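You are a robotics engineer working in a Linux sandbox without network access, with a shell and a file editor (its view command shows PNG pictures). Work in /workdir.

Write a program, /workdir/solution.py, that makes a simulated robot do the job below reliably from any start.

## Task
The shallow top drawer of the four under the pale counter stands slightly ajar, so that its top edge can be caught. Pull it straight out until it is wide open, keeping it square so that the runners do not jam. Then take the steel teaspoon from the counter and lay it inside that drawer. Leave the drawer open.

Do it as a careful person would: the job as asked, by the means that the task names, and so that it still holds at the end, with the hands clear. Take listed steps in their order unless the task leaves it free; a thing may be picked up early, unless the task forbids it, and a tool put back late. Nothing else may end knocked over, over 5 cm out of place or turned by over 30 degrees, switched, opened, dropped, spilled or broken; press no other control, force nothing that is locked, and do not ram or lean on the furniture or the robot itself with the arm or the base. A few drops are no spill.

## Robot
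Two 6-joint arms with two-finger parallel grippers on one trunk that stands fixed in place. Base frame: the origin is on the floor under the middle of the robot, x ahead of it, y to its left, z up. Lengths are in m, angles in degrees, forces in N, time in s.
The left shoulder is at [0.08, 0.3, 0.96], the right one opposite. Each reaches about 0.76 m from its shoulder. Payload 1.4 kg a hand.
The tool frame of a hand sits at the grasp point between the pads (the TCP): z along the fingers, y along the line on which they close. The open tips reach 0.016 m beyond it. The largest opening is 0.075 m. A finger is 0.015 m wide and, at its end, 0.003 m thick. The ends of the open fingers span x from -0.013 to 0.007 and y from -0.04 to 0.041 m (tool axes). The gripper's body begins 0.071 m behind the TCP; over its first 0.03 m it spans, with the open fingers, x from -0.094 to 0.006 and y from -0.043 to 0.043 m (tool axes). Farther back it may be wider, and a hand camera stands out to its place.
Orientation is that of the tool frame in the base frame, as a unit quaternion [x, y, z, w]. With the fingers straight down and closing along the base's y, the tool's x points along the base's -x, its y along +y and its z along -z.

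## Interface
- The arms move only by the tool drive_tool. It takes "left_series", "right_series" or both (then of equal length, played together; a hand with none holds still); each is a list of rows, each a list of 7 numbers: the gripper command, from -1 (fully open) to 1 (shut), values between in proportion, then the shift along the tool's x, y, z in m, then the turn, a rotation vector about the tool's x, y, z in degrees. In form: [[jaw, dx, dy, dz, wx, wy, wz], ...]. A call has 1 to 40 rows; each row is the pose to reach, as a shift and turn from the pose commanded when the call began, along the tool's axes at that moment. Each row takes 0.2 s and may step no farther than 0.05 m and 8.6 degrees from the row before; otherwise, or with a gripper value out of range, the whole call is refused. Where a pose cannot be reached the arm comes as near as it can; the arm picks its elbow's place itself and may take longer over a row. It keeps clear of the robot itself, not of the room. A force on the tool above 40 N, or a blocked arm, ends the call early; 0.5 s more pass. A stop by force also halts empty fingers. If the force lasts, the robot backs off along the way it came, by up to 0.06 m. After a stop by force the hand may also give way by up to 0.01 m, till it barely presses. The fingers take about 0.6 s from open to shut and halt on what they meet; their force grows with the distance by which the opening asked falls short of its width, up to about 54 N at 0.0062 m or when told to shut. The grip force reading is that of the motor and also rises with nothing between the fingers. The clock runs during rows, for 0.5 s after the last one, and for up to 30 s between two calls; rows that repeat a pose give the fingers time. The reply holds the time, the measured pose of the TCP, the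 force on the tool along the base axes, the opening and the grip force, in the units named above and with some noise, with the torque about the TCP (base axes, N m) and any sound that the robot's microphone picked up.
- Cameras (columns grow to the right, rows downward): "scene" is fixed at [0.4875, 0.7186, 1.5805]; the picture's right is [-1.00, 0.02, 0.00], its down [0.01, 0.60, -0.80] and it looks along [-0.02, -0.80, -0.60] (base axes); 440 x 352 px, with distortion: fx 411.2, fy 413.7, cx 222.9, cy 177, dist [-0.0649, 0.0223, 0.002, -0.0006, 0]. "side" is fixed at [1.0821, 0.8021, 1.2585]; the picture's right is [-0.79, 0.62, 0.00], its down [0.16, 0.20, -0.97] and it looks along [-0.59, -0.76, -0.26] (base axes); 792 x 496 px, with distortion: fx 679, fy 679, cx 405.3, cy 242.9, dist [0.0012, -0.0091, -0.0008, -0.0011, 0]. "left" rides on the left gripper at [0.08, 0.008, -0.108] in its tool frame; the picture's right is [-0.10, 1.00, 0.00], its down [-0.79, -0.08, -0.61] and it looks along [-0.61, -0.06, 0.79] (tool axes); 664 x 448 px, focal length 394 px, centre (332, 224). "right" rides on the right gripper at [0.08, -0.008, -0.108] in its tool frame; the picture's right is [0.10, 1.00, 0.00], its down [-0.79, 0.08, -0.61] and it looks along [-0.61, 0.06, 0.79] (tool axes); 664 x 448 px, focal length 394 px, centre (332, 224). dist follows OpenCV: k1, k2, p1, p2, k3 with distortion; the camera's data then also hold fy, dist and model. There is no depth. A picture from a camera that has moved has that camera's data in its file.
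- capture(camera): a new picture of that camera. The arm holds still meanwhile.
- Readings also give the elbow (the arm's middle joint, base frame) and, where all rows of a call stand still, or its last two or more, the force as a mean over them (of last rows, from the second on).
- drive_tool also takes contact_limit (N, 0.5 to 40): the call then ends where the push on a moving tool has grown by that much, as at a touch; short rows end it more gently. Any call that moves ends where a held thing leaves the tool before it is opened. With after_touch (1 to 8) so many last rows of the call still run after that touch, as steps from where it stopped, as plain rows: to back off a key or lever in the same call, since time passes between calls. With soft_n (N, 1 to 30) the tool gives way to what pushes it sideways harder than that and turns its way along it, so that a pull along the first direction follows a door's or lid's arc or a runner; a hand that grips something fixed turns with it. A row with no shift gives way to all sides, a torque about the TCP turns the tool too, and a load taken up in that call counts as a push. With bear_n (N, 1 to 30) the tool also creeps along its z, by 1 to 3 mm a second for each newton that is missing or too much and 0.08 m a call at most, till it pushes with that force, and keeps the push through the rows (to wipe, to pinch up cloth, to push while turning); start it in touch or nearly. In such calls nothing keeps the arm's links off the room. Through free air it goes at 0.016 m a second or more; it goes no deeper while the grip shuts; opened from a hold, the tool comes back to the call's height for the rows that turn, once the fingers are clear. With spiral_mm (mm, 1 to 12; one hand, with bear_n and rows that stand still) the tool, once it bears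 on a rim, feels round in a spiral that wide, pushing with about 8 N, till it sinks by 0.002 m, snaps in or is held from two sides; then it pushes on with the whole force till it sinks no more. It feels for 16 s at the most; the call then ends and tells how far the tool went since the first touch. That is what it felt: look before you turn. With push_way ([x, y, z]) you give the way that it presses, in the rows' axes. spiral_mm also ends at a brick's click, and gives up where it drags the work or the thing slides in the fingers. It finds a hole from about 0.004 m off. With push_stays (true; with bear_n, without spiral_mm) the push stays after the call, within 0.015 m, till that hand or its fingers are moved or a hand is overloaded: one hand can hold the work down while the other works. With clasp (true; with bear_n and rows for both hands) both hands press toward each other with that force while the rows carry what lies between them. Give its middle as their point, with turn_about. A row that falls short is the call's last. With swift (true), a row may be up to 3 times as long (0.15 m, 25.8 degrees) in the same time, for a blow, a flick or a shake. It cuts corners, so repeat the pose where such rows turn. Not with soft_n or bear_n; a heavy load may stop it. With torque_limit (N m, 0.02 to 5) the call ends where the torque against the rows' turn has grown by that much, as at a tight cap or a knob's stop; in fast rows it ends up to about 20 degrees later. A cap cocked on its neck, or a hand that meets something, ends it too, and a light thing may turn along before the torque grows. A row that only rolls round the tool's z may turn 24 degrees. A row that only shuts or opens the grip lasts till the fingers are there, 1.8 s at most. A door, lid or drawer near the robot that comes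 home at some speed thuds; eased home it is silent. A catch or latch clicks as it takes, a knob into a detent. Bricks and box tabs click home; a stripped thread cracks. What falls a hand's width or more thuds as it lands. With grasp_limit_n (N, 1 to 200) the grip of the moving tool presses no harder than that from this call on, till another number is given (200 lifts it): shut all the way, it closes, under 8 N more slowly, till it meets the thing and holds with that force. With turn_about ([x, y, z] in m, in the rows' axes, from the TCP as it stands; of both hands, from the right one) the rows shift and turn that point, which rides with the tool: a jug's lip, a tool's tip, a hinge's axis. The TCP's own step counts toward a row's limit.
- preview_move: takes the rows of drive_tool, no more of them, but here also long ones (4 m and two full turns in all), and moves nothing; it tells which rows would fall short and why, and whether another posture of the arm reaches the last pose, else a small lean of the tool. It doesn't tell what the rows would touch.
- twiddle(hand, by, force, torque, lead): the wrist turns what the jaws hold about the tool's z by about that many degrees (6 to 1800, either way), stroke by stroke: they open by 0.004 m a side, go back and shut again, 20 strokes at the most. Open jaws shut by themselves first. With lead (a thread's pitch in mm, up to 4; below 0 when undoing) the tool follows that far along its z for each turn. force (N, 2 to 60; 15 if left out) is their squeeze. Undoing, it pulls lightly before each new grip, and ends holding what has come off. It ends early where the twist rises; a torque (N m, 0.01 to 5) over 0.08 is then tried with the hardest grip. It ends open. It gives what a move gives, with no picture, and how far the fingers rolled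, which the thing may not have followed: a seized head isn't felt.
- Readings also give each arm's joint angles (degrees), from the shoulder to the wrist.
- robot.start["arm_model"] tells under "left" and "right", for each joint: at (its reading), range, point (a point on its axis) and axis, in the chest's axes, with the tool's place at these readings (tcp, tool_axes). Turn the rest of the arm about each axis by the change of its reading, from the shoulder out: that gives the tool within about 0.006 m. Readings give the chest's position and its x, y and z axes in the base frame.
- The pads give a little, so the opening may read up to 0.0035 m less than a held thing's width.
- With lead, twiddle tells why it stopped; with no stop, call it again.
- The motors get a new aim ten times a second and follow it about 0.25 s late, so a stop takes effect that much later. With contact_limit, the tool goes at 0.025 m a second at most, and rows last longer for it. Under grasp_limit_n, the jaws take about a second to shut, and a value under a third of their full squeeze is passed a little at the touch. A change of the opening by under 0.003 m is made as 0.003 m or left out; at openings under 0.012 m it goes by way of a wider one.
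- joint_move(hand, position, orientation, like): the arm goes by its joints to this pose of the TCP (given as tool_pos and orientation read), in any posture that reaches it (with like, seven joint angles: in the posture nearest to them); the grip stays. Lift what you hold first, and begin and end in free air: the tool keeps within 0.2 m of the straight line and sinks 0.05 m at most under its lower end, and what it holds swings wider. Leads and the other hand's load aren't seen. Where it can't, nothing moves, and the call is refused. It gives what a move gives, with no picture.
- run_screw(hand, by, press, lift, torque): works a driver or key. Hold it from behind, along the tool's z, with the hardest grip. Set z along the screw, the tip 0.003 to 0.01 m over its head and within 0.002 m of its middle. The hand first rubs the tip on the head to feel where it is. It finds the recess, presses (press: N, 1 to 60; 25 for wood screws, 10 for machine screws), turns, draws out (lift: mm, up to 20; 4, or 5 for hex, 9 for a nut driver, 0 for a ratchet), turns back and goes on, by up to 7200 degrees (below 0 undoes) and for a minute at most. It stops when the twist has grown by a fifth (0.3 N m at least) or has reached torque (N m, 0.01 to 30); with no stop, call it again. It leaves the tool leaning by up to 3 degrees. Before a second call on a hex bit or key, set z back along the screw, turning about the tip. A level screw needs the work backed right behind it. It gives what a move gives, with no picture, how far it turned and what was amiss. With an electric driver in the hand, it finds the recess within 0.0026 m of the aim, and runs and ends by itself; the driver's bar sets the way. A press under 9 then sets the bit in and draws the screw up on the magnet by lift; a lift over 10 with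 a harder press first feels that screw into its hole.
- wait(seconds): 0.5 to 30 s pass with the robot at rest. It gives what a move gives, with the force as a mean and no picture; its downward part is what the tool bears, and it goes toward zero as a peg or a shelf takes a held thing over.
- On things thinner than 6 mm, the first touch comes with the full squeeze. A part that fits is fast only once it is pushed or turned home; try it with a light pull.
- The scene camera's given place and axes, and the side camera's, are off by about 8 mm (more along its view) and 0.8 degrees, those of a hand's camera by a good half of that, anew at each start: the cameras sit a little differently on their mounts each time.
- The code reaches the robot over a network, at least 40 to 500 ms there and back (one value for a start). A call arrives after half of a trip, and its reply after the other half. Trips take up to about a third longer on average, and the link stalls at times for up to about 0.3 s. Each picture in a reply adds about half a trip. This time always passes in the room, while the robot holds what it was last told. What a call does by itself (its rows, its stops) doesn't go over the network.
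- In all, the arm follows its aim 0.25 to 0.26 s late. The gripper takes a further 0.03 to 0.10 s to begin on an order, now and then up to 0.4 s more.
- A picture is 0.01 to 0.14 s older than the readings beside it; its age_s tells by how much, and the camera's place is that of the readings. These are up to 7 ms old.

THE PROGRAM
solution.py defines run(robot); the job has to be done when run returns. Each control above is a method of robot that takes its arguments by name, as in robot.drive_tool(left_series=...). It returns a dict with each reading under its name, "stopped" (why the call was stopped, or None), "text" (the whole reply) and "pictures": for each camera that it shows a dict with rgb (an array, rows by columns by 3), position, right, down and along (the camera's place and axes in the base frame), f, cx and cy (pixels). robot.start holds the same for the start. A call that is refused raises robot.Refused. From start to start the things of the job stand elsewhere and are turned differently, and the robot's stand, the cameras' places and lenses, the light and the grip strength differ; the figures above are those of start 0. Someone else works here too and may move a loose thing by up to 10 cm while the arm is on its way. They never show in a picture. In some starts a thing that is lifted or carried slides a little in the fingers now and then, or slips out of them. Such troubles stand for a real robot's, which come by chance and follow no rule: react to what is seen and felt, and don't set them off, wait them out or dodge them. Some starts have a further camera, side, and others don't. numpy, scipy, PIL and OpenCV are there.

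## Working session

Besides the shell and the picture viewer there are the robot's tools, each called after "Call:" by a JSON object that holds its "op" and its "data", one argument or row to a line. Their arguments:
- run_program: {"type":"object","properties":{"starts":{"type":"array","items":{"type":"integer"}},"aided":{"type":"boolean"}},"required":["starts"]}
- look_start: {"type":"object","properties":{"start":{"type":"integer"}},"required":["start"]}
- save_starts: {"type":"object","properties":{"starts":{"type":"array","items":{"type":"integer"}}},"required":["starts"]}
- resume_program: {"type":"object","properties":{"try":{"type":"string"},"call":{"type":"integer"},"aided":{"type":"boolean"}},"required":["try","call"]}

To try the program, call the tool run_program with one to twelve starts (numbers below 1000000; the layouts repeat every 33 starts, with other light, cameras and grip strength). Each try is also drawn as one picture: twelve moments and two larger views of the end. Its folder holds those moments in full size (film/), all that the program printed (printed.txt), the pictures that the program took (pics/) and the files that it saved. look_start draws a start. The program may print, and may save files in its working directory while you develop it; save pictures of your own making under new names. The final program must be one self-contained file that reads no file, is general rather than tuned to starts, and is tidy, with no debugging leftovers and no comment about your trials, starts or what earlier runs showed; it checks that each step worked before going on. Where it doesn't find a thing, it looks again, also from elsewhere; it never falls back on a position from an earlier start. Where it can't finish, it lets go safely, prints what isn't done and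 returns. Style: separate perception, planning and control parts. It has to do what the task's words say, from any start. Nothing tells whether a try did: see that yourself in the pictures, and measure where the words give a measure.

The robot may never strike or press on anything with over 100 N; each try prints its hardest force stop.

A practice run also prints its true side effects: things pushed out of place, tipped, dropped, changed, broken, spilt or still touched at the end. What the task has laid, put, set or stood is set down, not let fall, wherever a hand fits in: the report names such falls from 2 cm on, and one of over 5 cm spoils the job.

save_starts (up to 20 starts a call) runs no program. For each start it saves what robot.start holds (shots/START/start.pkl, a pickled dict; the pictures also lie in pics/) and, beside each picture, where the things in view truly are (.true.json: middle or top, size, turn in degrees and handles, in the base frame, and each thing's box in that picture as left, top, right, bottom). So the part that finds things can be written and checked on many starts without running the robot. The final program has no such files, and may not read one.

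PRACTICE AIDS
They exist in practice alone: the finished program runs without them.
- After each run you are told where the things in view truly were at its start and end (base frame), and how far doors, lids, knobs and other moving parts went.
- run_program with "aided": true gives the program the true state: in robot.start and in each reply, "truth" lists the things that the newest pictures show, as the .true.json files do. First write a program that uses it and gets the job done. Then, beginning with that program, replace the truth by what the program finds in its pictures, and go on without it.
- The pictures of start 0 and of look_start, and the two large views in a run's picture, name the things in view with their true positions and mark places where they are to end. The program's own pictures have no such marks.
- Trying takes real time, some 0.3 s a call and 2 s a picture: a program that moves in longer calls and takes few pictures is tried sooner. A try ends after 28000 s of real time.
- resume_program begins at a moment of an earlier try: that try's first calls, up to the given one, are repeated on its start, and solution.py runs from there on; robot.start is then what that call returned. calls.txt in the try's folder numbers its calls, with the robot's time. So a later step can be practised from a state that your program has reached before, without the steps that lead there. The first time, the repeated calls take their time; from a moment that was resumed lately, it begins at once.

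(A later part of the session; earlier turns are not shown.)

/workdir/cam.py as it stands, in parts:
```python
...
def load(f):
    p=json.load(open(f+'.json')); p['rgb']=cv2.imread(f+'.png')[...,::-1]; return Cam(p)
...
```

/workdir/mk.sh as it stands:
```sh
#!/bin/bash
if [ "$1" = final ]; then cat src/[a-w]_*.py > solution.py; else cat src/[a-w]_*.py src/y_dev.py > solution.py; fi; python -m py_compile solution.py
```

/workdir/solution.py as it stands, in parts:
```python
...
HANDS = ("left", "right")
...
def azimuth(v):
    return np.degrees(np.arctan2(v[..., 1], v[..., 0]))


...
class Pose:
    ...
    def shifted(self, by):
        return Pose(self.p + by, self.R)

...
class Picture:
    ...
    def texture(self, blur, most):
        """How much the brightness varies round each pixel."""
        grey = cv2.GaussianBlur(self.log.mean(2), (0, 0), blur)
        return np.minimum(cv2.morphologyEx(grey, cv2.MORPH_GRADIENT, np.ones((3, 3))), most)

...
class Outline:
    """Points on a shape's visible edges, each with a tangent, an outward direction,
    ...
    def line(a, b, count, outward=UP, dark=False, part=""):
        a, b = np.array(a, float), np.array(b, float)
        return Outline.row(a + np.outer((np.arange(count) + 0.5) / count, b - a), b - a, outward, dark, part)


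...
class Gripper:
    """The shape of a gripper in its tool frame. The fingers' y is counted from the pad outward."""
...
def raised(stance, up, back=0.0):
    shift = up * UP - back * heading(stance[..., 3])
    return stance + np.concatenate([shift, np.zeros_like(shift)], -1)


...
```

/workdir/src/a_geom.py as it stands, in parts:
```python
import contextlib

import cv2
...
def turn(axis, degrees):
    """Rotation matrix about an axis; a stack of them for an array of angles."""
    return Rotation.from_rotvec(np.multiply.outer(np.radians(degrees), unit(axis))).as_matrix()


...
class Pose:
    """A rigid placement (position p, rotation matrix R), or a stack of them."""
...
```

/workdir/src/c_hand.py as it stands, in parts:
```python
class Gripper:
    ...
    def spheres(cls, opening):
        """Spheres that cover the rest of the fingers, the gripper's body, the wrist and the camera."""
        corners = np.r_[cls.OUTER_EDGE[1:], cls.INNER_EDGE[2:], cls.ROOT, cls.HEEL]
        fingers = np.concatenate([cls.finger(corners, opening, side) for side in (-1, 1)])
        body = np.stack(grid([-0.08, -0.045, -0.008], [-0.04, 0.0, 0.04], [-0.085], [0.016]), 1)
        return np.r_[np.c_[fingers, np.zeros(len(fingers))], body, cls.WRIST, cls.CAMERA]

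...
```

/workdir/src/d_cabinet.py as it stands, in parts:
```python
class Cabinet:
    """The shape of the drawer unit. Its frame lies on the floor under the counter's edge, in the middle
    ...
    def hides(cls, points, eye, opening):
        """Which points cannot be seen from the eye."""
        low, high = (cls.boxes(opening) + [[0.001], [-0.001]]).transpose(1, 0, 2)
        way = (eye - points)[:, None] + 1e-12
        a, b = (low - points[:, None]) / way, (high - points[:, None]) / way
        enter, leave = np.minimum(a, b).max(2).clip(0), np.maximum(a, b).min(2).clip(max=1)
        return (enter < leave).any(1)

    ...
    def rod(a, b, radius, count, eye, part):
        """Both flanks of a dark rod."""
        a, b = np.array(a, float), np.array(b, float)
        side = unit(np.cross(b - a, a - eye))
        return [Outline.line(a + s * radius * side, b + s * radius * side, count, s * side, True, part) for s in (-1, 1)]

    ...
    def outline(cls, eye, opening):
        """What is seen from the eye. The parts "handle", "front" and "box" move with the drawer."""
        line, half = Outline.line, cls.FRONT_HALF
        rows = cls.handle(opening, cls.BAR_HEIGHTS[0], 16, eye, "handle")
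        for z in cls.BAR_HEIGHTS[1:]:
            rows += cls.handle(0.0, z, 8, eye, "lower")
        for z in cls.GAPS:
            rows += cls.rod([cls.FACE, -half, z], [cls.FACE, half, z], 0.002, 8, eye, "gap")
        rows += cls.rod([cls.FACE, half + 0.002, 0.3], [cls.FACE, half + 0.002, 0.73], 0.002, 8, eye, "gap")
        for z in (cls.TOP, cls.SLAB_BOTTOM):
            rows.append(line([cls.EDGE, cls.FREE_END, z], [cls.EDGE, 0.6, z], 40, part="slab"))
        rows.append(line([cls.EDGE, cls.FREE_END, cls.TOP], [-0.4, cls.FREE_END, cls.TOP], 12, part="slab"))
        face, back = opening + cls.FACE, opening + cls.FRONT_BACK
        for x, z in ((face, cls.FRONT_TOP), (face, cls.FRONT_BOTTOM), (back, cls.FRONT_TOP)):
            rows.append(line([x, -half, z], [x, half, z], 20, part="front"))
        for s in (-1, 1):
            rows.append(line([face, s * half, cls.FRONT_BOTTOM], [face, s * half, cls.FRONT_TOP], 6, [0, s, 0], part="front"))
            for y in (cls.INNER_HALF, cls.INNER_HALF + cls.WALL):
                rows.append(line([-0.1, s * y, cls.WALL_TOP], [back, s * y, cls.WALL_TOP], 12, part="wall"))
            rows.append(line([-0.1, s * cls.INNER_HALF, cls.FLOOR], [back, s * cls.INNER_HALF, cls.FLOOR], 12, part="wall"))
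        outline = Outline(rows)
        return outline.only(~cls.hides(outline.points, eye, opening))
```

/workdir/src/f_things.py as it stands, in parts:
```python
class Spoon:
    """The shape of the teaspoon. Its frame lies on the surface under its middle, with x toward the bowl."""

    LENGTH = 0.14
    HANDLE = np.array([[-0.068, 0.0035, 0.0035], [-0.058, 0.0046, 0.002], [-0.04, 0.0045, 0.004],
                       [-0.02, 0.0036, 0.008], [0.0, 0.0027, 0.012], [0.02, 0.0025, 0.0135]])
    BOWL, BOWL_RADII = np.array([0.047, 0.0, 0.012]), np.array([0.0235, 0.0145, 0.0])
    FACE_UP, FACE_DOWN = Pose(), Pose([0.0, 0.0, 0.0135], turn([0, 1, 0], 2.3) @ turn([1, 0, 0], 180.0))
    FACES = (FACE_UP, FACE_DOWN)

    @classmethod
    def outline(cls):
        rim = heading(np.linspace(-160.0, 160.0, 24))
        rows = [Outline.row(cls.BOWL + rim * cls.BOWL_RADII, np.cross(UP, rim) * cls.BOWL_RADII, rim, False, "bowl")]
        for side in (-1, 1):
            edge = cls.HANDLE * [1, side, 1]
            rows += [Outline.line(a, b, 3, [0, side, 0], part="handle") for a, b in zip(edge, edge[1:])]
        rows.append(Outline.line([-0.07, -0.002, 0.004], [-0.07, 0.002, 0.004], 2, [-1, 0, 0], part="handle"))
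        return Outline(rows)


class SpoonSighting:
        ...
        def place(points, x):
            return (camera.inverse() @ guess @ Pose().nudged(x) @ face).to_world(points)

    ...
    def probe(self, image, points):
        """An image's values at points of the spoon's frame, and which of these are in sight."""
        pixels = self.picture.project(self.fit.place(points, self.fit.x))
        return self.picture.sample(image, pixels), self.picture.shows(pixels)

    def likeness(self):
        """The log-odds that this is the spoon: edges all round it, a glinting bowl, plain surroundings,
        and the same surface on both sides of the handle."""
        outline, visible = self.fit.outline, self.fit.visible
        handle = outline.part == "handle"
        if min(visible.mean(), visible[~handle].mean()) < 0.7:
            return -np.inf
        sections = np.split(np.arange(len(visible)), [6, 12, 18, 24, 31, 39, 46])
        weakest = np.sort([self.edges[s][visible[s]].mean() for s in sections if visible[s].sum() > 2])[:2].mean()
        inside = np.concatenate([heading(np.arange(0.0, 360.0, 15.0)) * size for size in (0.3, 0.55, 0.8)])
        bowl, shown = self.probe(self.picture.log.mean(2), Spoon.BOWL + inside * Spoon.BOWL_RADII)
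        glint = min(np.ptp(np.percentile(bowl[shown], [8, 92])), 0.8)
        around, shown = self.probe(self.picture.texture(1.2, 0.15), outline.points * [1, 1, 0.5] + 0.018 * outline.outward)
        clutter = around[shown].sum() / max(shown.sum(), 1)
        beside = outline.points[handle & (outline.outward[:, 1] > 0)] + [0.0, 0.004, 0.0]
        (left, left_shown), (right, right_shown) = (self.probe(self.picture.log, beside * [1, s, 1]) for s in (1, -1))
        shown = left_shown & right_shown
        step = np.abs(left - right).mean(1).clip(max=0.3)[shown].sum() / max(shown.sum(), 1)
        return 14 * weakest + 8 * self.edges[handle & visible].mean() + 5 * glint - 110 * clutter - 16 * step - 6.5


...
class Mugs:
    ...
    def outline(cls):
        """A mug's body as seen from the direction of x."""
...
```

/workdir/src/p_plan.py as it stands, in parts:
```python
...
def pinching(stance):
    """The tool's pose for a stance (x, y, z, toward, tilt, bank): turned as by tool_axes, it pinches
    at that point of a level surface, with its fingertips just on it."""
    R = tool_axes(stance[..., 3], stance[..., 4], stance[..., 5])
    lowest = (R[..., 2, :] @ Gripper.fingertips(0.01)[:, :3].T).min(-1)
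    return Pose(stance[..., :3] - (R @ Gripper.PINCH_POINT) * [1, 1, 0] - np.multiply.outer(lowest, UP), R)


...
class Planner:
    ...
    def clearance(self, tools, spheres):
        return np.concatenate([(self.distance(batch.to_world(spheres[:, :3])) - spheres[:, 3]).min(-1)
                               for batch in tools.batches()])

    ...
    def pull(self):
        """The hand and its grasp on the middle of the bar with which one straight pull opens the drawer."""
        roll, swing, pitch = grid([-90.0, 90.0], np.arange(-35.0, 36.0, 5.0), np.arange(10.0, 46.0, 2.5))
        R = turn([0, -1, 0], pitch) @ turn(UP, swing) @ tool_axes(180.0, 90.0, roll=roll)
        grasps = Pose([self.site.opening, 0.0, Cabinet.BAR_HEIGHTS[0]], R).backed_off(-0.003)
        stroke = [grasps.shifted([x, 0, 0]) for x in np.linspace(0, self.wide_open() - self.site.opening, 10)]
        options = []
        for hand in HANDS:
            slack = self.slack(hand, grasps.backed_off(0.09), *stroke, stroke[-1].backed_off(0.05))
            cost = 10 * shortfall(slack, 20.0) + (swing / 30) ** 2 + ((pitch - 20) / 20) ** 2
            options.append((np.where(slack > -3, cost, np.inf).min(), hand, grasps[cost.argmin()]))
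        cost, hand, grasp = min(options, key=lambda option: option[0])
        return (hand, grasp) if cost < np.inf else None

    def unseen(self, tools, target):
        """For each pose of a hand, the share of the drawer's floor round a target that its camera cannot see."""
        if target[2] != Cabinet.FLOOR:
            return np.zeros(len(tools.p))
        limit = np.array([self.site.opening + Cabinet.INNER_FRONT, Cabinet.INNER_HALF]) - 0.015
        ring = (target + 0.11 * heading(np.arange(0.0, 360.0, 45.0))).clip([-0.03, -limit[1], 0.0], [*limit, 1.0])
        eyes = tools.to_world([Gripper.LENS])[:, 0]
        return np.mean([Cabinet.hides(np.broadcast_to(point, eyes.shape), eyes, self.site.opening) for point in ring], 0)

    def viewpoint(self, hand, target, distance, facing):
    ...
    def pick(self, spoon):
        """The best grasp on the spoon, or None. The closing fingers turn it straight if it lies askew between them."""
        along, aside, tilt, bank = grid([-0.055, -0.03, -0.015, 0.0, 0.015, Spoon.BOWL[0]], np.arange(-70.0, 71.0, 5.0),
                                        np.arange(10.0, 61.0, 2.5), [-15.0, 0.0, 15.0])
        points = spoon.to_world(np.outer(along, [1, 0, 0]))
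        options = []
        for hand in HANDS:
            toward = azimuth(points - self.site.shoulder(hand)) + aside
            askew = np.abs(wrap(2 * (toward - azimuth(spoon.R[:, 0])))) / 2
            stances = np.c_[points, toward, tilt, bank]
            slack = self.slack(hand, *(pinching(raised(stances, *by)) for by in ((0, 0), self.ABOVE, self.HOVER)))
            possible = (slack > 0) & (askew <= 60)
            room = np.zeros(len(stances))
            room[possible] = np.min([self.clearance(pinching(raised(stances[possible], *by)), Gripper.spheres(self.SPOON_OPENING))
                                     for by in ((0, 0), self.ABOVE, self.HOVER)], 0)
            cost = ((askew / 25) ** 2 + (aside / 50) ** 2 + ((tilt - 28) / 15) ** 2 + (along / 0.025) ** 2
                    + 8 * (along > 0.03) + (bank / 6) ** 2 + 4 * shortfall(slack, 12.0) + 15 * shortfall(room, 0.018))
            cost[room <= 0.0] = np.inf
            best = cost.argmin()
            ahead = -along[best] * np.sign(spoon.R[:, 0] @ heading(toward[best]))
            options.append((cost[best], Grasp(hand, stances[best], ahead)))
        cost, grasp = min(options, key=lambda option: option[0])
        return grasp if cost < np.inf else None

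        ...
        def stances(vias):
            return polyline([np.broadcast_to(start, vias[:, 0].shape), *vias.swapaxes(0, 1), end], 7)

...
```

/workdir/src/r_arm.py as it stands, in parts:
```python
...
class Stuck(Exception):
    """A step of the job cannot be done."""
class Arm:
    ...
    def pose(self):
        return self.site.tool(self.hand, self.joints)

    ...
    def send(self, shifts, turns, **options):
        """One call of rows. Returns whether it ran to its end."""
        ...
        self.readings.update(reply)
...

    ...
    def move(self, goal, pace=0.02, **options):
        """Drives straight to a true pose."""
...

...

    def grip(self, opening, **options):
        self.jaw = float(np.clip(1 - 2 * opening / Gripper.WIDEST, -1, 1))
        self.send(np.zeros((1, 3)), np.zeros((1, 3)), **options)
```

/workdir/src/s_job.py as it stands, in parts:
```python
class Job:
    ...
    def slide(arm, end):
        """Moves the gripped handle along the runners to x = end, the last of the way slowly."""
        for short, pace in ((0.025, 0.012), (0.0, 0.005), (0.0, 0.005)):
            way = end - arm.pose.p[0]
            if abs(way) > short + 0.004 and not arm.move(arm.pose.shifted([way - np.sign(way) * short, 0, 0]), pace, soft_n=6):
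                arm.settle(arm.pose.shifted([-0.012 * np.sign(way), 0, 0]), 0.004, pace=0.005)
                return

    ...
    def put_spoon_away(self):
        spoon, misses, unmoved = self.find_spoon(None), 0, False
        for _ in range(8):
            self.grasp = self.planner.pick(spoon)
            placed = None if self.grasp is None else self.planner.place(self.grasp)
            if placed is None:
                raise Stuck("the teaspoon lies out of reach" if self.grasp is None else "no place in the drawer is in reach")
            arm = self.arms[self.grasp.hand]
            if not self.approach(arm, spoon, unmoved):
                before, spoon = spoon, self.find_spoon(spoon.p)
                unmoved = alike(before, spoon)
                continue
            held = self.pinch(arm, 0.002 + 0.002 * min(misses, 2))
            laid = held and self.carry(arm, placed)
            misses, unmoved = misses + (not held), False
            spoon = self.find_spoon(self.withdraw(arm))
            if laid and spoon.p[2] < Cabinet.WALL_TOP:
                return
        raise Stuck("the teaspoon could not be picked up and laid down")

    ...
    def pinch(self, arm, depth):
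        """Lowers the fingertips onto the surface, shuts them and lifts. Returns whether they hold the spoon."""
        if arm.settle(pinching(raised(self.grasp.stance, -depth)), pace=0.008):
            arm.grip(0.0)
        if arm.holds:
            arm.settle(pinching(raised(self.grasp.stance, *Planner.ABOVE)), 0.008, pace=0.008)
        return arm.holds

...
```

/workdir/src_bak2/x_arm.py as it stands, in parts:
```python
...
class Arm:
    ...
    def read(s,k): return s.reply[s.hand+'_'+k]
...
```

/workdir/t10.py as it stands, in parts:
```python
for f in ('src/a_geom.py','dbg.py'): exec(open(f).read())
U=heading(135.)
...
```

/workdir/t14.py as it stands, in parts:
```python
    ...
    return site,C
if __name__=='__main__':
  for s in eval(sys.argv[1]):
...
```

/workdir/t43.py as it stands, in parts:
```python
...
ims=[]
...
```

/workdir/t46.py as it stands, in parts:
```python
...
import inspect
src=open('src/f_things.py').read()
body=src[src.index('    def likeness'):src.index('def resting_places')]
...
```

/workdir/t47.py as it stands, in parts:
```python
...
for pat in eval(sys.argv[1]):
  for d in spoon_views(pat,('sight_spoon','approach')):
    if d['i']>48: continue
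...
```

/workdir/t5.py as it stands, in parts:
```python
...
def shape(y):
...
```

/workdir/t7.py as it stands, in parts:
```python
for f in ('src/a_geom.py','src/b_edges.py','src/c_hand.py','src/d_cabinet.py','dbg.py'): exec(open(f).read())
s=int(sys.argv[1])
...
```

```bash
cd /workdir && cat > t48.py <<'EOF'
import pickle,numpy as np,sys,itertools
np.set_printoptions(precision=2,suppress=True,linewidth=170)
D=sum((pickle.load(open(f,'rb')) for f in('/tmp/c1.pkl','/tmp/c2.pkl')),[])
wrap=lambda a:(a+180)%360-180
names=list(next(c['F'] for d in D for c in d['C'] if c['F']).keys())
rows=[]
for k,d in enumerate(D):
    for c in d['C']:
        if not c['F']: continue
        t=d['t'];dist=9 if t is None else np.linalg.norm(c['p'][:3]-t[:3]);ang=0 if t is None else abs(wrap(c['p'][3]-t[3]))
        y=1 if dist<.015 and ang<12 else 0 if dist>.06 or not d['listed'] else -1
        if not d['listed'] and y==1: y=-1
        rows.append((k,y,c['extra'],[c['F'][n] for n in names]))
K=np.array([r[0] for r in rows]);Y=np.array([r[1] for r in rows]);E=np.array([r[2] for r in rows]);X=np.array([r[3] for r in rows],float)
X=np.nan_to_num(X)
runs=np.array([int(d['run'].split('start')[-1]) for d in D])[K]
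hard=np.array([d['t'] is not None and d['t'][2]<.8 and(abs(d['t'][1])>.19 or d['t'][0]<.05) for d in D])
def fit(cols,use,lam=.3):
    A=X[:,cols];mu,sd=A.mean(0),A.std(0);A=np.c_[(A-mu)/sd,np.ones(len(A))];w=np.zeros(A.shape[1])
    for _ in range(25):
        s=A@w;sel=best(s,use) if _>8 else use&(Y>=0)&~(E&(Y==0))
        p=1/(1+np.exp(-s[sel]));g=A[sel].T@(p-Y[sel])+lam*w*np.r_[np.ones(len(cols)),0];H=(A[sel].T*(p*(1-p)))@A[sel]+lam*np.eye(len(w));w=w-.7*np.linalg.solve(H,g)
    return A@w,np.r_[w[:-1]/sd,w[-1]-(w[:-1]*mu/sd).sum()]
def best(s,use):
    sel=np.zeros(len(s),bool)
    for y in(0,1):
        idx=np.flatnonzero(use&(Y==y)&~(E&(Y==0)));idx=idx[np.lexsort((-s[idx],K[idx]))];sel[idx[np.r_[True,np.diff(K[idx])>0]]]=True
    return sel
def cv(cols):
    s=np.zeros(len(X))
    for f in range(4): te=runs%4==f;s[te]=fit(cols,~te)[0][te]
    return s
def report(s,label):
    sel=best(s,np.ones(len(s),bool));p,n=s[sel&(Y==1)],s[sel&(Y==0)];h=s[sel&(Y==1)&hard[K]]
    loss=np.logaddexp(0,-p).sum()+np.logaddexp(0,n).sum()
    if label: print(label,'loss %.1f'%loss,'pos',len(p),np.percentile(p,[0,1,2,5,10,50]),'hard',len(h),np.percentile(h,[10,25,50]),'neg',len(n),np.percentile(n,[50,90,97,99,100]))
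    return loss
if __name__=='__main__':
    ix=names.index
    report(X[:,ix('old')],'old');cols=[ix(n) for n in('weakest','handle','glint','clutter','step')];report(cv(cols),'refit');print(fit(cols,Y>-9)[1])
    cols=[]
    for _ in range(8):
        r=sorted((report(cv(cols+[j]),''),j) for j in range(len(names)) if j not in cols and names[j]!='old')
        cols.append(r[0][1]);report(cv(cols),' '.join(names[j] for j in cols));print('    ',fit(cols,Y>-9)[1],[(names[j],round(l)) for l,j in r[1:4]])
EOF
time python t48.py
```

```text
old loss 247.8 pos 400 [-11.59  -7.94  -5.15  -2.99  -0.27   5.17] hard 69 [-4.53 -1.74  2.23] neg 643 [-3.6  -1.02  0.09  0.88  3.43]
refit loss 244.9 pos 400 [-9.62 -6.82 -5.13 -3.4  -0.61  4.24] hard 69 [-4.48 -3.01  2.01] neg 643 [-3.44 -1.2  -0.3   0.84  3.23]
[  12.66    0.45    6.98 -117.55  -12.46   -3.11]
weakest loss 417.8 pos 400 [-5.89 -4.78 -4.23 -2.36 -1.26  1.42] hard 69 [-2.47 -1.56  0.18] neg 643 [-2.01  0.14  1.15  1.85  3.07]
     [11.41 -4.59] [('weak1', 440), ('rim', 451), ('share', 513)]
weakest clutter loss 286.4 pos 400 [-6.49 -5.6  -4.45 -3.08 -0.81  2.98] hard 69 [-4.03 -1.22  0.9 ] neg 643 [-2.76 -0.76  0.39  1.08  2.82]
     [  12.9  -117.65   -1.16] [('clmax', 301), ('clmed', 303), ('cl10', 309)]
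weakest clutter glint loss 241.1 pos 400 [-6.5  -4.91 -4.09 -3.05 -0.55  3.63] hard 69 [-3.98 -1.39  1.76] neg 643 [-3.11 -0.98 -0.11  0.93  2.71]
     [  13.19 -127.16    5.34   -3.86] [('btex', 256), ('tail', 270), ('rim', 272)]
weakest clutter glint step loss 221.7 pos 400 [-6.83 -4.88 -4.47 -2.93 -0.57  4.14] hard 69 [-3.84 -1.84  2.  ] neg 643 [-3.34 -1.23 -0.27  0.82  3.17]
     [  12.9  -117.33    6.95  -12.3    -2.94] [('share', 226), ('tail', 230), ('vis', 236)]
weakest clutter glint step tail loss 208.2 pos 400 [-6.41 -4.94 -4.42 -2.88 -0.12  4.52] hard 69 [-3.99 -1.9   1.68] neg 643 [-3.61 -1.19 -0.29  1.1   2.72]
     [  12.46 -110.86    6.55  -13.34  -18.48   -1.77] [('vis', 218), ('btexq', 220), ('dev', 220)]
weakest clutter glint step tail vis loss 197.8 pos 400 [-6.81 -5.15 -4.08 -2.54 -0.32  4.7 ] hard 69 [-3.7  -1.51  2.11] neg 643 [-3.83 -1.23 -0.24  0.5   3.16]
     [  13.1  -108.34    6.79  -12.93  -22.11    8.6   -10.35] [('share', 200), ('clmed', 205), ('dev', 207)]
weakest clutter glint step tail vis share loss 194.0 pos 400 [-9.53 -6.22 -4.79 -2.61  0.51  5.17] hard 69 [-4.43 -1.79  2.79] neg 643 [-4.07 -1.43 -0.53  0.32  2.54]
     [   9.57 -114.      7.28   -9.15  -22.38    8.28    8.23  -14.51] [('btexq', 195), ('clmed', 195), ('dev', 198)]
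weakest clutter glint step tail vis share clmed loss 189.5 pos 400 [-9.28 -6.41 -5.61 -2.26  0.5   5.23] hard 69 [-4.64 -0.89  2.78] neg 643 [-4.17 -1.56 -0.54  0.23  3.72]
     [  9.48 -64.74   6.66 -10.09 -23.03   8.1    8.99 -86.84 -14.05] [('cl10', 192), ('weak1', 194), ('rim', 195)]/workdir/t48.py:22: RuntimeWarning: overflow encountered in exp
  p=1/(1+np.exp(-s[sel]));g=A[sel].T@(p-Y[sel])+lam*w*np.r_[np.ones(len(cols)),0];H=(A[sel].T*(p*(1-p)))@A[sel]+lam*np.eye(len(w));w=w-.7*np.linalg.solve(H,g)

real	0m11.114s
user	0m10.971s
sys	0m0.052s
```

```bash
cd /workdir && cat > t49.py <<'EOF'
exec(open('t48.py').read().split("if __name__")[0])
s=X[:,names.index('old')];n=0;tot=0
for k,d in enumerate(D):
    a=s[(K==k)&(Y==1)&~E];b=s[(K==k)&(Y==1)&E];f=s[(K==k)&(Y!=1)&~E]
    if len(b)==0: continue
    tot+=1
    A=a.max() if len(a) else -99;F=f.max() if len(f) else -99
    if d['tag']=='sight_spoon' and (A<F or A<0): print(d['run'][5:],d['i'],d['t'].round(3),'tilt',d['tilt'],'vis %.2f'%d['vis'],'search %.1f trueinit %.1f false %.1f'%(A,b.max(),F))
print(tot)
EOF
python t49.py
```

```text
013_start124 14 [ -0.01   0.3    0.91 144.  ] tilt 176 vis 1.00 search -99.0 trueinit 4.2 false -3.1
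013_start124 17 [ -0.01   0.3    0.91 144.  ] tilt 176 vis 1.00 search -99.0 trueinit 4.9 false -2.4
013_start125 8 [  -0.03    0.17    0.91 -116.  ] tilt 0 vis 0.95 search -0.6 trueinit -0.6 false -1.4
013_start125 13 [  -0.07    0.22    0.91 -117.  ] tilt 13 vis 1.00 search -99.0 trueinit -2.5 false -2.6
013_start131 11 [ -0.02   0.28   0.91 -86.  ] tilt 0 vis 1.00 search -0.0 trueinit 0.5 false -4.1
013_start140 18 [   0.1     0.17    0.77 -109.  ] tilt 155 vis 0.73 search -0.0 trueinit -2.0 false -8.0
010_start110 14 [  0.01   0.26   0.91 132.  ] tilt 59 vis 1.00 search -99.0 trueinit -10.3 false -2.7
010_start110 15 [  0.01   0.26   0.91 132.  ] tilt 59 vis 1.00 search -99.0 trueinit -11.6 false -3.6
010_start110 17 [  0.01   0.26   0.91 132.  ] tilt 59 vis 0.77 search -99.0 trueinit -10.5 false -1.1
014_start128 18 [ 0.03  0.22  0.77 15.  ] tilt 155 vis 0.73 search -99.0 trueinit 1.9 false -2.6
014_start128 30 [ 0.03  0.22  0.77 15.  ] tilt 155 vis 0.73 search -99.0 trueinit -2.5 false -2.7
014_start128 31 [ 0.03  0.22  0.77 15.  ] tilt 155 vis 0.73 search -99.0 trueinit -1.8 false -2.2
014_start128 32 [ 0.03  0.22  0.77 15.  ] tilt 155 vis 0.73 search -99.0 trueinit -0.5 false -3.6
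014_start128 36 [ 0.03  0.22  0.77 15.  ] tilt 155 vis 0.77 search -99.0 trueinit -2.9 false -2.1
014_start128 48 [ 0.03  0.22  0.77 15.  ] tilt 155 vis 0.73 search -99.0 trueinit -3.0 false -3.3
014_start143 13 [  -0.06    0.35    0.91 -138.  ] tilt 0 vis 1.00 search -99.0 trueinit -0.0 false -2.4
014_start148 8 [ -0.06   0.15   0.91 156.  ] tilt 0 vis 1.00 search -99.0 trueinit -7.9 false -0.7
014_start148 11 [ -0.12   0.16   0.91 156.  ] tilt 0 vis 1.00 search -6.0 trueinit 4.3 false 3.1
014_start156 20 [   0.11    0.21    0.77 -178.  ] tilt 13 vis 1.00 search -2.1 trueinit -0.3 false -1.7
014_start156 41 [   0.11    0.21    0.77 -178.  ] tilt 13 vis 1.00 search -2.0 trueinit -1.3 false -3.2
389
```

```bash
cd /workdir && python t43.py "[('013_start124',14),('013_start124',17),('014_start148',8),('014_start148',11),('014_start143',13),('014_start128',18)]"; grep "search_spoon\|##" runs/014_start148/printed.txt | head -20
```

```text
## pull_drawer 7 None 0.4607 goal 0.4630
search_spoon 8 (-0.053,0.168,0.91,156) 2.2 
search_spoon 9 (-0.057,0.161,0.91,156) 2.5 
## find_spoon 9 (-0.057,0.161,0.91,156) mugs [-0.19 0.03]
search_spoon 10 (-0.099,0.159,0.91,157) 3.6 
## approach 10 False r [-0.0569 0.161 0.91 -176 37.5 0] -0.000
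search_spoon 11 (-0.114,0.179,0.91,155) 3.0 
search_spoon 12 (-0.114,0.170,0.91,155) 3.5 
## find_spoon 12 (-0.114,0.170,0.91,155) mugs [-0.16 -0.11 -0.19 0.02]
search_spoon 13 (-0.113,0.164,0.91,158) 1.1 
search_spoon 14 (-0.115,0.157,0.91,158) 2.5 
## approach 14 True r [-0.115 0.157 0.91 -176 42.5 0] -0.000
## pinch 14 True 0.002
## DROP at [-0.00258 0.161 0.943]
search_spoon 15 (-0.039,0.070,0.77,87) -7.5 
search_spoon 16 (-0.237,0.062,0.91,40) -5.3 
search_spoon 17 (-0.022,-0.044,0.77,86) -5.3 
search_spoon 18 (-0.071,-0.106,0.77,84) -6.6 
search_spoon 19 (-0.333,0.605,0.91,-36) -4.1 
search_spoon 20 (-0.147,-0.037,0.91,-74) -2.8 
```

View /workdir/v/a.png

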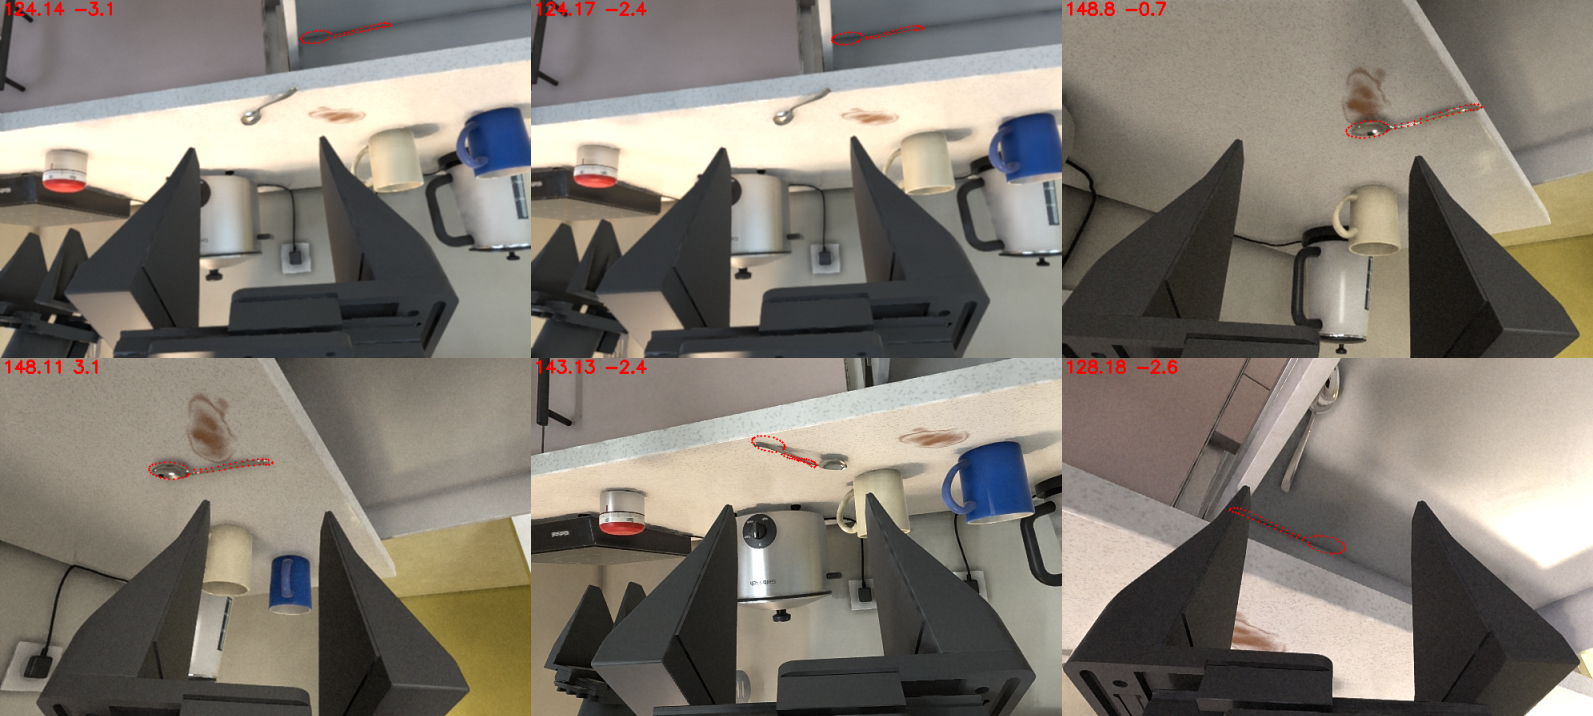

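```bash
cd /workdir && python - <<'EOF'
import re
def sub(f,a,b):
    s=open(f).read();assert s.count(a)==1,(f,a,s.count(a));open(f,'w').write(s.replace(a,b))
sub('src/s_job.py',"raised(self.grasp.stance, -depth)), pace=0.008)","raised(self.grasp.stance, -depth)), pace=0.005)")
sub('src/f_things.py','''    FACE_UP, FACE_DOWN = Pose(), Pose([0.0, 0.0, 0.0135], turn([0, 1, 0], 2.3) @ turn([1, 0, 0], 180.0))
    FACES = (FACE_UP, FACE_DOWN)
''','''    FACES = (Pose(), Pose([0.0, 0.0, 0.0135], turn([0, 1, 0], 2.3) @ turn([1, 0, 0], 180.0)))  # hollow up, hollow down
''')
sub('src/r_arm.py','''    def grip(self, opening, **options):
        self.jaw = float(np.clip(1 - 2 * opening / Gripper.WIDEST, -1, 1))
        self.send(np.zeros((1, 3)), np.zeros((1, 3)), **options)''','''    def grip(self, opening):
        self.jaw = float(np.clip(1 - 2 * opening / Gripper.WIDEST, -1, 1))
        self.send(np.zeros((1, 3)), np.zeros((1, 3)))''')
sub('src/a_geom.py','import contextlib\n','''"""Pulls the top drawer wide open and lays the teaspoon from the counter in it.

Perception fits the outlines of the cabinet, the mugs and the spoon to the hand cameras' pictures, and learns
from the cabinet's outline how each arm's readings err. Planning chooses viewpoints, grasps and clear paths.
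Control drives the arms along them and checks each step before it goes on.
"""
import contextlib
''')
EOF
./mk.sh final; awk 'length>120{print FILENAME": "FNR": "length}' src/[a-w]_*.py; python - <<'EOF'
import ast,re,collections
s=open('/workdir/solution.py').read();t=ast.parse(s)
defs=[]
for n in ast.walk(t):
    if isinstance(n,(ast.FunctionDef,ast.ClassDef)): defs.append(n.name)
    if isinstance(n,ast.Name) and isinstance(n.ctx,ast.Store): defs.append(n.id)
    if isinstance(n,ast.Attribute) and isinstance(n.ctx,ast.Store): defs.append(n.attr)
    if isinstance(n,ast.arg): defs.append(n.arg)
loads=collections.Counter([n.id for n in ast.walk(t) if isinstance(n,ast.Name) and isinstance(n.ctx,ast.Load)]+[n.attr for n in ast.walk(t) if isinstance(n,ast.Attribute) and isinstance(n.ctx,ast.Load)])
print([d for d in set(defs) if not loads[d] and not d.startswith('__')])
for f in ast.walk(t):
    if isinstance(f,ast.FunctionDef):
        st={n.id for n in ast.walk(f) if isinstance(n,ast.Name) and isinstance(n.ctx,ast.Store)}|{a.arg for a in f.args.args}
        ld={n.id for n in ast.walk(f) if isinstance(n,ast.Name) and isinstance(n.ctx,ast.Load)}
        if st-ld-{'_','self','cls'}: print(f.name,st-ld)
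EOF
wc -l solution.py; grep -n "Perception\|Planning\|Control\|Geometry" solution.py
```

```text
src/d_cabinet.py: 43: 121
src/d_cabinet.py: 73: 126
src/d_cabinet.py: 76: 124
src/f_things.py: 57: 123
src/p_plan.py: 126: 121
src/p_plan.py: 147: 124
src/p_plan.py: 175: 130
src/s_job.py: 131: 127
src/s_job.py: 153: 125
['run', '_']
1445 solution.py
3:Perception fits the outlines of the cabinet, the mugs and the spoon to the hand cameras' pictures, and learns
4:from the cabinet's outline how each arm's readings err. Planning chooses viewpoints, grasps and clear paths.
5:Control drives the arms along them and checks each step before it goes on.
19:# Geometry
164:# Perception: fitting outlines of known shapes to pictures
860:# Planning: poses and paths, all in the cabinet's frame
1092:# Control
```

```bash
cd /workdir && python - <<'EOF'
def sub(f,a,b):
    s=open(f).read();assert s.count(a)==1,(f,a,s.count(a));open(f,'w').write(s.replace(a,b))
sub('src/d_cabinet.py','''        return [Outline.line(a + s * radius * side, b + s * radius * side, count, s * side, True, part) for s in (-1, 1)]''',
'''        return [Outline.line(a + radius * out, b + radius * out, count, out, True, part) for out in (-side, side)]''')
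sub('src/d_cabinet.py','''            rows.append(line([face, s * half, cls.FRONT_BOTTOM], [face, s * half, cls.FRONT_TOP], 6, [0, s, 0], part="front"))
            for y in (cls.INNER_HALF, cls.INNER_HALF + cls.WALL):
                rows.append(line([-0.1, s * y, cls.WALL_TOP], [back, s * y, cls.WALL_TOP], 12, part="wall"))
            rows.append(line([-0.1, s * cls.INNER_HALF, cls.FLOOR], [back, s * cls.INNER_HALF, cls.FLOOR], 12, part="wall"))
''','''            corners = ([face, s * half, z] for z in (cls.FRONT_BOTTOM, cls.FRONT_TOP))
            rows.append(line(*corners, 6, [0, s, 0], part="front"))
            for y, z in ((inner, cls.WALL_TOP), (inner + cls.WALL, cls.WALL_TOP), (inner, cls.FLOOR)):
                rows.append(line([-0.1, s * y, z], [back, s * y, z], 12, part="wall"))
''')
sub('src/d_cabinet.py','line, half = Outline.line, cls.FRONT_HALF','line, half, inner = Outline.line, cls.FRONT_HALF, cls.INNER_HALF')
sub('src/f_things.py','''        around, shown = self.probe(self.picture.texture(1.2, 0.15), outline.points * [1, 1, 0.5] + 0.018 * outline.outward)
''','''        outside = outline.points * [1, 1, 0.5] + 0.018 * outline.outward
        around, shown = self.probe(self.picture.texture(1.2, 0.15), outside)
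''')
sub('src/p_plan.py','''        return np.mean([Cabinet.hides(np.broadcast_to(point, eyes.shape), eyes, self.site.opening) for point in ring], 0)
''','''        hidden = [Cabinet.hides(np.broadcast_to(point, eyes.shape), eyes, self.site.opening) for point in ring]
        return np.mean(hidden, 0)
''')
sub('src/p_plan.py','''        options = []
        for hand, distance, aside in ((near, 0.37, 0), (near, 0.33, -25), (far, 0.37, 0), (near, 0.33, 25), (far, 0.3, 15)):
''','''        sides = ((near, 0.37, 0), (near, 0.33, -25), (far, 0.37, 0), (near, 0.33, 25), (far, 0.3, 15))
        options = []
        for hand, distance, aside in sides:
''')
sub('src/p_plan.py','''        options = []
        for hand in HANDS:
            toward = azimuth(points''','''        lifts, spheres = ((0.0, 0.0), self.ABOVE, self.HOVER), Gripper.spheres(self.SPOON_OPENING)
        options = []
        for hand in HANDS:
            toward = azimuth(points''')
sub('src/p_plan.py','for by in ((0, 0), self.ABOVE, self.HOVER)))','for by in lifts))')
sub('src/p_plan.py','''np.min([self.clearance(pinching(raised(stances[possible], *by)), Gripper.spheres(self.SPOON_OPENING))
                                     for by in ((0, 0), self.ABOVE, self.HOVER)], 0)''','''np.min([self.clearance(pinching(raised(stances[possible], *by)), spheres)
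                                     for by in lifts], 0)''')
sub('src/s_job.py','''            if abs(way) > short + 0.004 and not arm.move(arm.pose.shifted([way - np.sign(way) * short, 0, 0]), pace, soft_n=6):
''','''            goal = arm.pose.shifted([way - np.sign(way) * short, 0, 0])
            if abs(way) > short + 0.004 and not arm.move(goal, pace, soft_n=6):
''')
sub('src/s_job.py','''            placed = None if self.grasp is None else self.planner.place(self.grasp)
            if placed is None:
                raise Stuck("the teaspoon lies out of reach" if self.grasp is None else "no place in the drawer is in reach")
''','''            if self.grasp is None:
                raise Stuck("the teaspoon lies out of reach")
            placed = self.planner.place(self.grasp)
            if placed is None:
                raise Stuck("no place in the drawer is in reach")
''')
bar='# '+'='*70+'\n'
def head(f,title):
    s=open(f).read();assert s.startswith('\n\nclass');open(f,'w').write('\n\n'+bar+'# '+title+'\n'+bar+s[1:])
head('src/c_hand.py','Perception: the grippers and their cameras')
head('src/d_cabinet.py','Perception: the cabinet, and where the arms truly are')
head('src/f_things.py','Perception: the spoon and the mugs')
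head('src/s_job.py','Control: the steps of the job')
sub('src/r_arm.py','# Control\n','# Control: one arm\n')
EOF
./mk.sh; awk 'length>120{print FILENAME": "FNR": "length}' src/[a-w]_*.py
python - <<'EOF'
import glob,os,numpy as np
os.chdir('/workdir')
def load(d):
    g={}
    for f in sorted(glob.glob(d+'/[a-w]_*.py')): exec(open(f).read(),g)
    return g
A,B=load('src'),load('src_bak4')
a,b=(g['Cabinet'].outline(np.array([.5,.2,1.2]),.3) for g in(A,B))
print(np.abs(a.points-b.points).max(),np.abs(a.outward-b.outward).max(),(a.part==b.part).all())
EOF
tail -5 solution.py | cut -c1-100
```

```text
0.0 0.0 True
    try: _run(spy)
    except Exception: say(traceback.format_exc()[-900:])
    finally:
        with open('log.pkl','wb') as f: pickle.dump(LOG,f)
        print(' '*2500);print('\n'.join(S));import resource;print('MB',resource.getrusage(0).ru_maxr
```

Call:
{"op": "run_program", "data": {
  "starts": [200,201,202,203,204,205,206,207,208,209,210,211],
  "aided": false
}}

```text
start 200: the program ran to its end; ended at 121 s after 59 calls; force stops 0; side effects: none; picture: runs/015_start200/film.png
truly, at the start (base frame, m): top tea counter drawer middle [0.851, -0.161, 0.787], slid to 0.05 (shut 0.0, open 0.475); teaspoon middle [0.537, -0.232, 0.917], turned 60.0 degrees; kitchen timer middle [0.325, -0.566, 0.927], turned -135.0 degrees; dial middle [0.325, -0.566, 0.958], turned to 0.0 degrees (shut 0.0, open 355.0); electric cooking pot heat dial middle [0.561, -0.575, 0.962], turned to 210.0 degrees (shut 210.0, open 0.0); mug middle [0.677, -0.281, 0.957], turned -115.0 degrees; left tea counter cupboard door middle [0.385, -0.418, 0.515], turned to 0.0 degrees (shut 0.0, open 94.0)
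truly, at the end (base frame, m): top tea counter drawer middle [0.564, 0.127, 0.787], slid to 0.4566 (shut 0.0, open 0.475); teaspoon middle [0.546, 0.059, 0.775], turned 39.0 degrees; top tea counter drawer inside top [0.61, 0.08, 0.768], turned -135.0 degrees; dial middle [0.325, -0.566, 0.958], turned to 0.0 degrees (shut 0.0, open 355.0); kitchen timer middle [0.325, -0.566, 0.927], turned -135.0 degrees; electric cooking pot heat dial middle [0.561, -0.575, 0.962], turned to 210.0 degrees (shut 210.0, open 0.0); electric cooking pot lid middle [0.653, -0.667, 1.125], turned -135.0 degrees; electric cooking pot middle [0.653, -0.667, 1.005], turned -135.0 degrees; mug middle [0.677, -0.281, 0.957], turned -115.0 degrees
truly, parts that move: top tea counter drawer slides from 0 (shut) to 475 (open) mm: 50 at the start, 50 to 456.6 on the way, 456.6 at the end; dial turns from 0 (shut) to 355 (open) degrees: 0 at the start, 0 to 0 on the way, 0 at the end; electric cooking pot heat dial turns from 210 (shut) to 0 (open) degrees: 210 at the start, 210 to 210 on the way, 210 at the end; left tea counter cupboard door turns from 0 (shut) to 94 (open) degrees: 0 at the start, 0 to 0 on the way, 0 at the end; second tea counter drawer slides from 0 (shut) to 475 (open) mm: 0 at the start, 0 to 0 on the way, 0 at the end; kettle switch turns from 0 (shut) to 14 (open) degrees: 0 at the start, 0 to 0 on the way, 0 at the end; third tea counter drawer slides from 0 (shut) to 475 (open) mm: 0 at the start, 0 to 0 on the way, 0 at the end
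                                                                                                                                                                                                                                                                                                                                                                                                                                                                                                                                                                                                                                                                                                                                                                                                                                                                                                                                                                                                                                                                                                                                                                                                                                                                                                                                                                                                                                                                                                                                                                                                                                                                                                                                                                                                                                                                                                                                                                                                                                                                                                                                                                                                   
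pull_drawer 7 None 0.4700 goal 0.4630
find_spoon 9 (-0.022,0.271,0.91,-74) mugs [-0.15 0.19 -0.11 0.04]
approach 11 True r [-0.0215 0.269 0.91 -87 27.5 0] -0.000
pinch 11 True 0.0047
carry 11 True [0.18 0.06 0.77 -98.7 35 0]
find_spoon 13 (0.186,0.064,0.77,-95) mugs [-0.15 0.19 -0.11 0.04]
measure_drawer 14 None 0.4580 +-0.0016
MB 193 t 121.3 looks 15 todo ['draw the hands clear']

start 201: the program ran to its end; ended at 133 s after 65 calls; force stops 0; side effects: none; picture: runs/015_start201/film.png
truly, at the start (base frame, m): top tea counter drawer middle [0.851, -0.161, 0.787], slid to 0.05 (shut 0.0, open 0.475); teaspoon middle [0.527, -0.251, 0.917], turned -137.0 degrees; kitchen timer middle [0.325, -0.566, 0.927], turned -135.0 degrees; dial middle [0.325, -0.566, 0.958], turned to 0.0 degrees (shut 0.0, open 355.0); electric cooking pot heat dial middle [0.561, -0.575, 0.962], turned to 210.0 degrees (shut 210.0, open 0.0); mug middle [0.68, -0.284, 0.957], turned -115.0 degrees; left tea counter cupboard door middle [0.385, -0.418, 0.515], turned to 0.0 degrees (shut 0.0, open 94.0)
truly, at the end (base frame, m): top tea counter drawer middle [0.561, 0.129, 0.787], slid to 0.4597 (shut 0.0, open 0.475); teaspoon middle [0.544, 0.038, 0.775], turned -146.0 degrees; top tea counter drawer inside top [0.608, 0.082, 0.768], turned -135.0 degrees; dial middle [0.325, -0.566, 0.958], turned to 0.0 degrees (shut 0.0, open 355.0); kitchen timer middle [0.325, -0.566, 0.927], turned -135.0 degrees; electric cooking pot heat dial middle [0.561, -0.575, 0.962], turned to 210.0 degrees (shut 210.0, open 0.0); electric cooking pot lid middle [0.653, -0.667, 1.125], turned -135.0 degrees; mug middle [0.68, -0.284, 0.957], turned -115.0 degrees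; electric cooking pot middle [0.653, -0.667, 1.005], turned -135.0 degrees
truly, parts that move: top tea counter drawer slides from 0 (shut) to 475 (open) mm: 50 at the start, 50 to 459.7 on the way, 459.7 at the end; dial turns from 0 (shut) to 355 (open) degrees: 0 at the start, 0 to 0 on the way, 0 at the end; electric cooking pot heat dial turns from 210 (shut) to 0 (open) degrees: 210 at the start, 210 to 210 on the way, 210 at the end; left tea counter cupboard door turns from 0 (shut) to 94 (open) degrees: 0 at the start, 0 to 0 on the way, 0 at the end; second tea counter drawer slides from 0 (shut) to 475 (open) mm: 0 at the start, 0 to 0 on the way, 0 at the end; kettle switch turns from 0 (shut) to 14 (open) degrees: 0 at the start, 0 to 0 on the way, 0 at the end; third tea counter drawer slides from 0 (shut) to 475 (open) mm: 0 at the start, 0 to 0 on the way, 0 at the end
                                                                                                                                                                                                                                                                                                                                                                                                                                                                                                                                                                                                                                                                                                                                                                                                                                                                                                                                                                                                                                                                                                                                                                                                                                                                                                                                                                                                                                                                                                                                                          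                                                                                                                                                                                                                                                                                                                                                                                                                                                                                                                                                                                                                                           
pull_drawer 7 None 0.4665 goal 0.4630
find_spoon 12 (-0.028,0.294,0.91,87) mugs [-0.12 0.04 -0.16 0.19]
approach 14 True r [-0.028 0.296 0.91 -99.3 27.5 0] 0.000
pinch 14 True 0.002
carry 14 True [0.18 0.075 0.77 -114 30 0]
find_spoon 16 (0.167,0.073,0.77,79) mugs [-0.12 0.04 -0.16 0.19]
measure_drawer 17 None 0.4617 +-0.0016
MB 201 t 132.8 looks 18 todo ['draw the hands clear']

start 202: the program ran to its end; ended at 123 s after 60 calls; force stops 0; side effects: none; picture: runs/015_start202/film.png
truly, at the start (base frame, m): top tea counter drawer middle [0.851, -0.161, 0.787], slid to 0.05 (shut 0.0, open 0.475); teaspoon middle [0.575, -0.258, 0.917], turned -29.0 degrees; kitchen timer middle [0.325, -0.566, 0.927], turned -135.0 degrees; dial middle [0.325, -0.566, 0.958], turned to 0.0 degrees (shut 0.0, open 355.0); mug middle [0.649, -0.383, 0.957], turned -115.0 degrees; electric cooking pot heat dial middle [0.561, -0.575, 0.962], turned to 210.0 degrees (shut 210.0, open 0.0); left tea counter cupboard door middle [0.385, -0.418, 0.515], turned to 0.0 degrees (shut 0.0, open 94.0); mug middle [0.72, -0.242, 0.957], turned -155.0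 degrees
truly, at the end (base frame, m): top tea counter drawer middle [0.561, 0.129, 0.787], slid to 0.4608 (shut 0.0, open 0.475); teaspoon middle [0.538, -0.013, 0.775], turned -18.0 degrees; top tea counter drawer inside top [0.608, 0.083, 0.768], turned -135.0 degrees; dial middle [0.325, -0.566, 0.958], turned to 0.0 degrees (shut 0.0, open 355.0); kitchen timer middle [0.325, -0.566, 0.927], turned -135.0 degrees; electric cooking pot heat dial middle [0.561, -0.575, 0.962], turned to 210.0 degrees (shut 210.0, open 0.0); mug middle [0.649, -0.383, 0.957], turned -115.0 degrees; electric cooking pot lid middle [0.653, -0.667, 1.125], turned -135.0 degrees; electric cooking pot middle [0.653, -0.667, 1.005], turned -135.0 degrees; mug middle [0.72, -0.242, 0.957], turned -155.0 degrees
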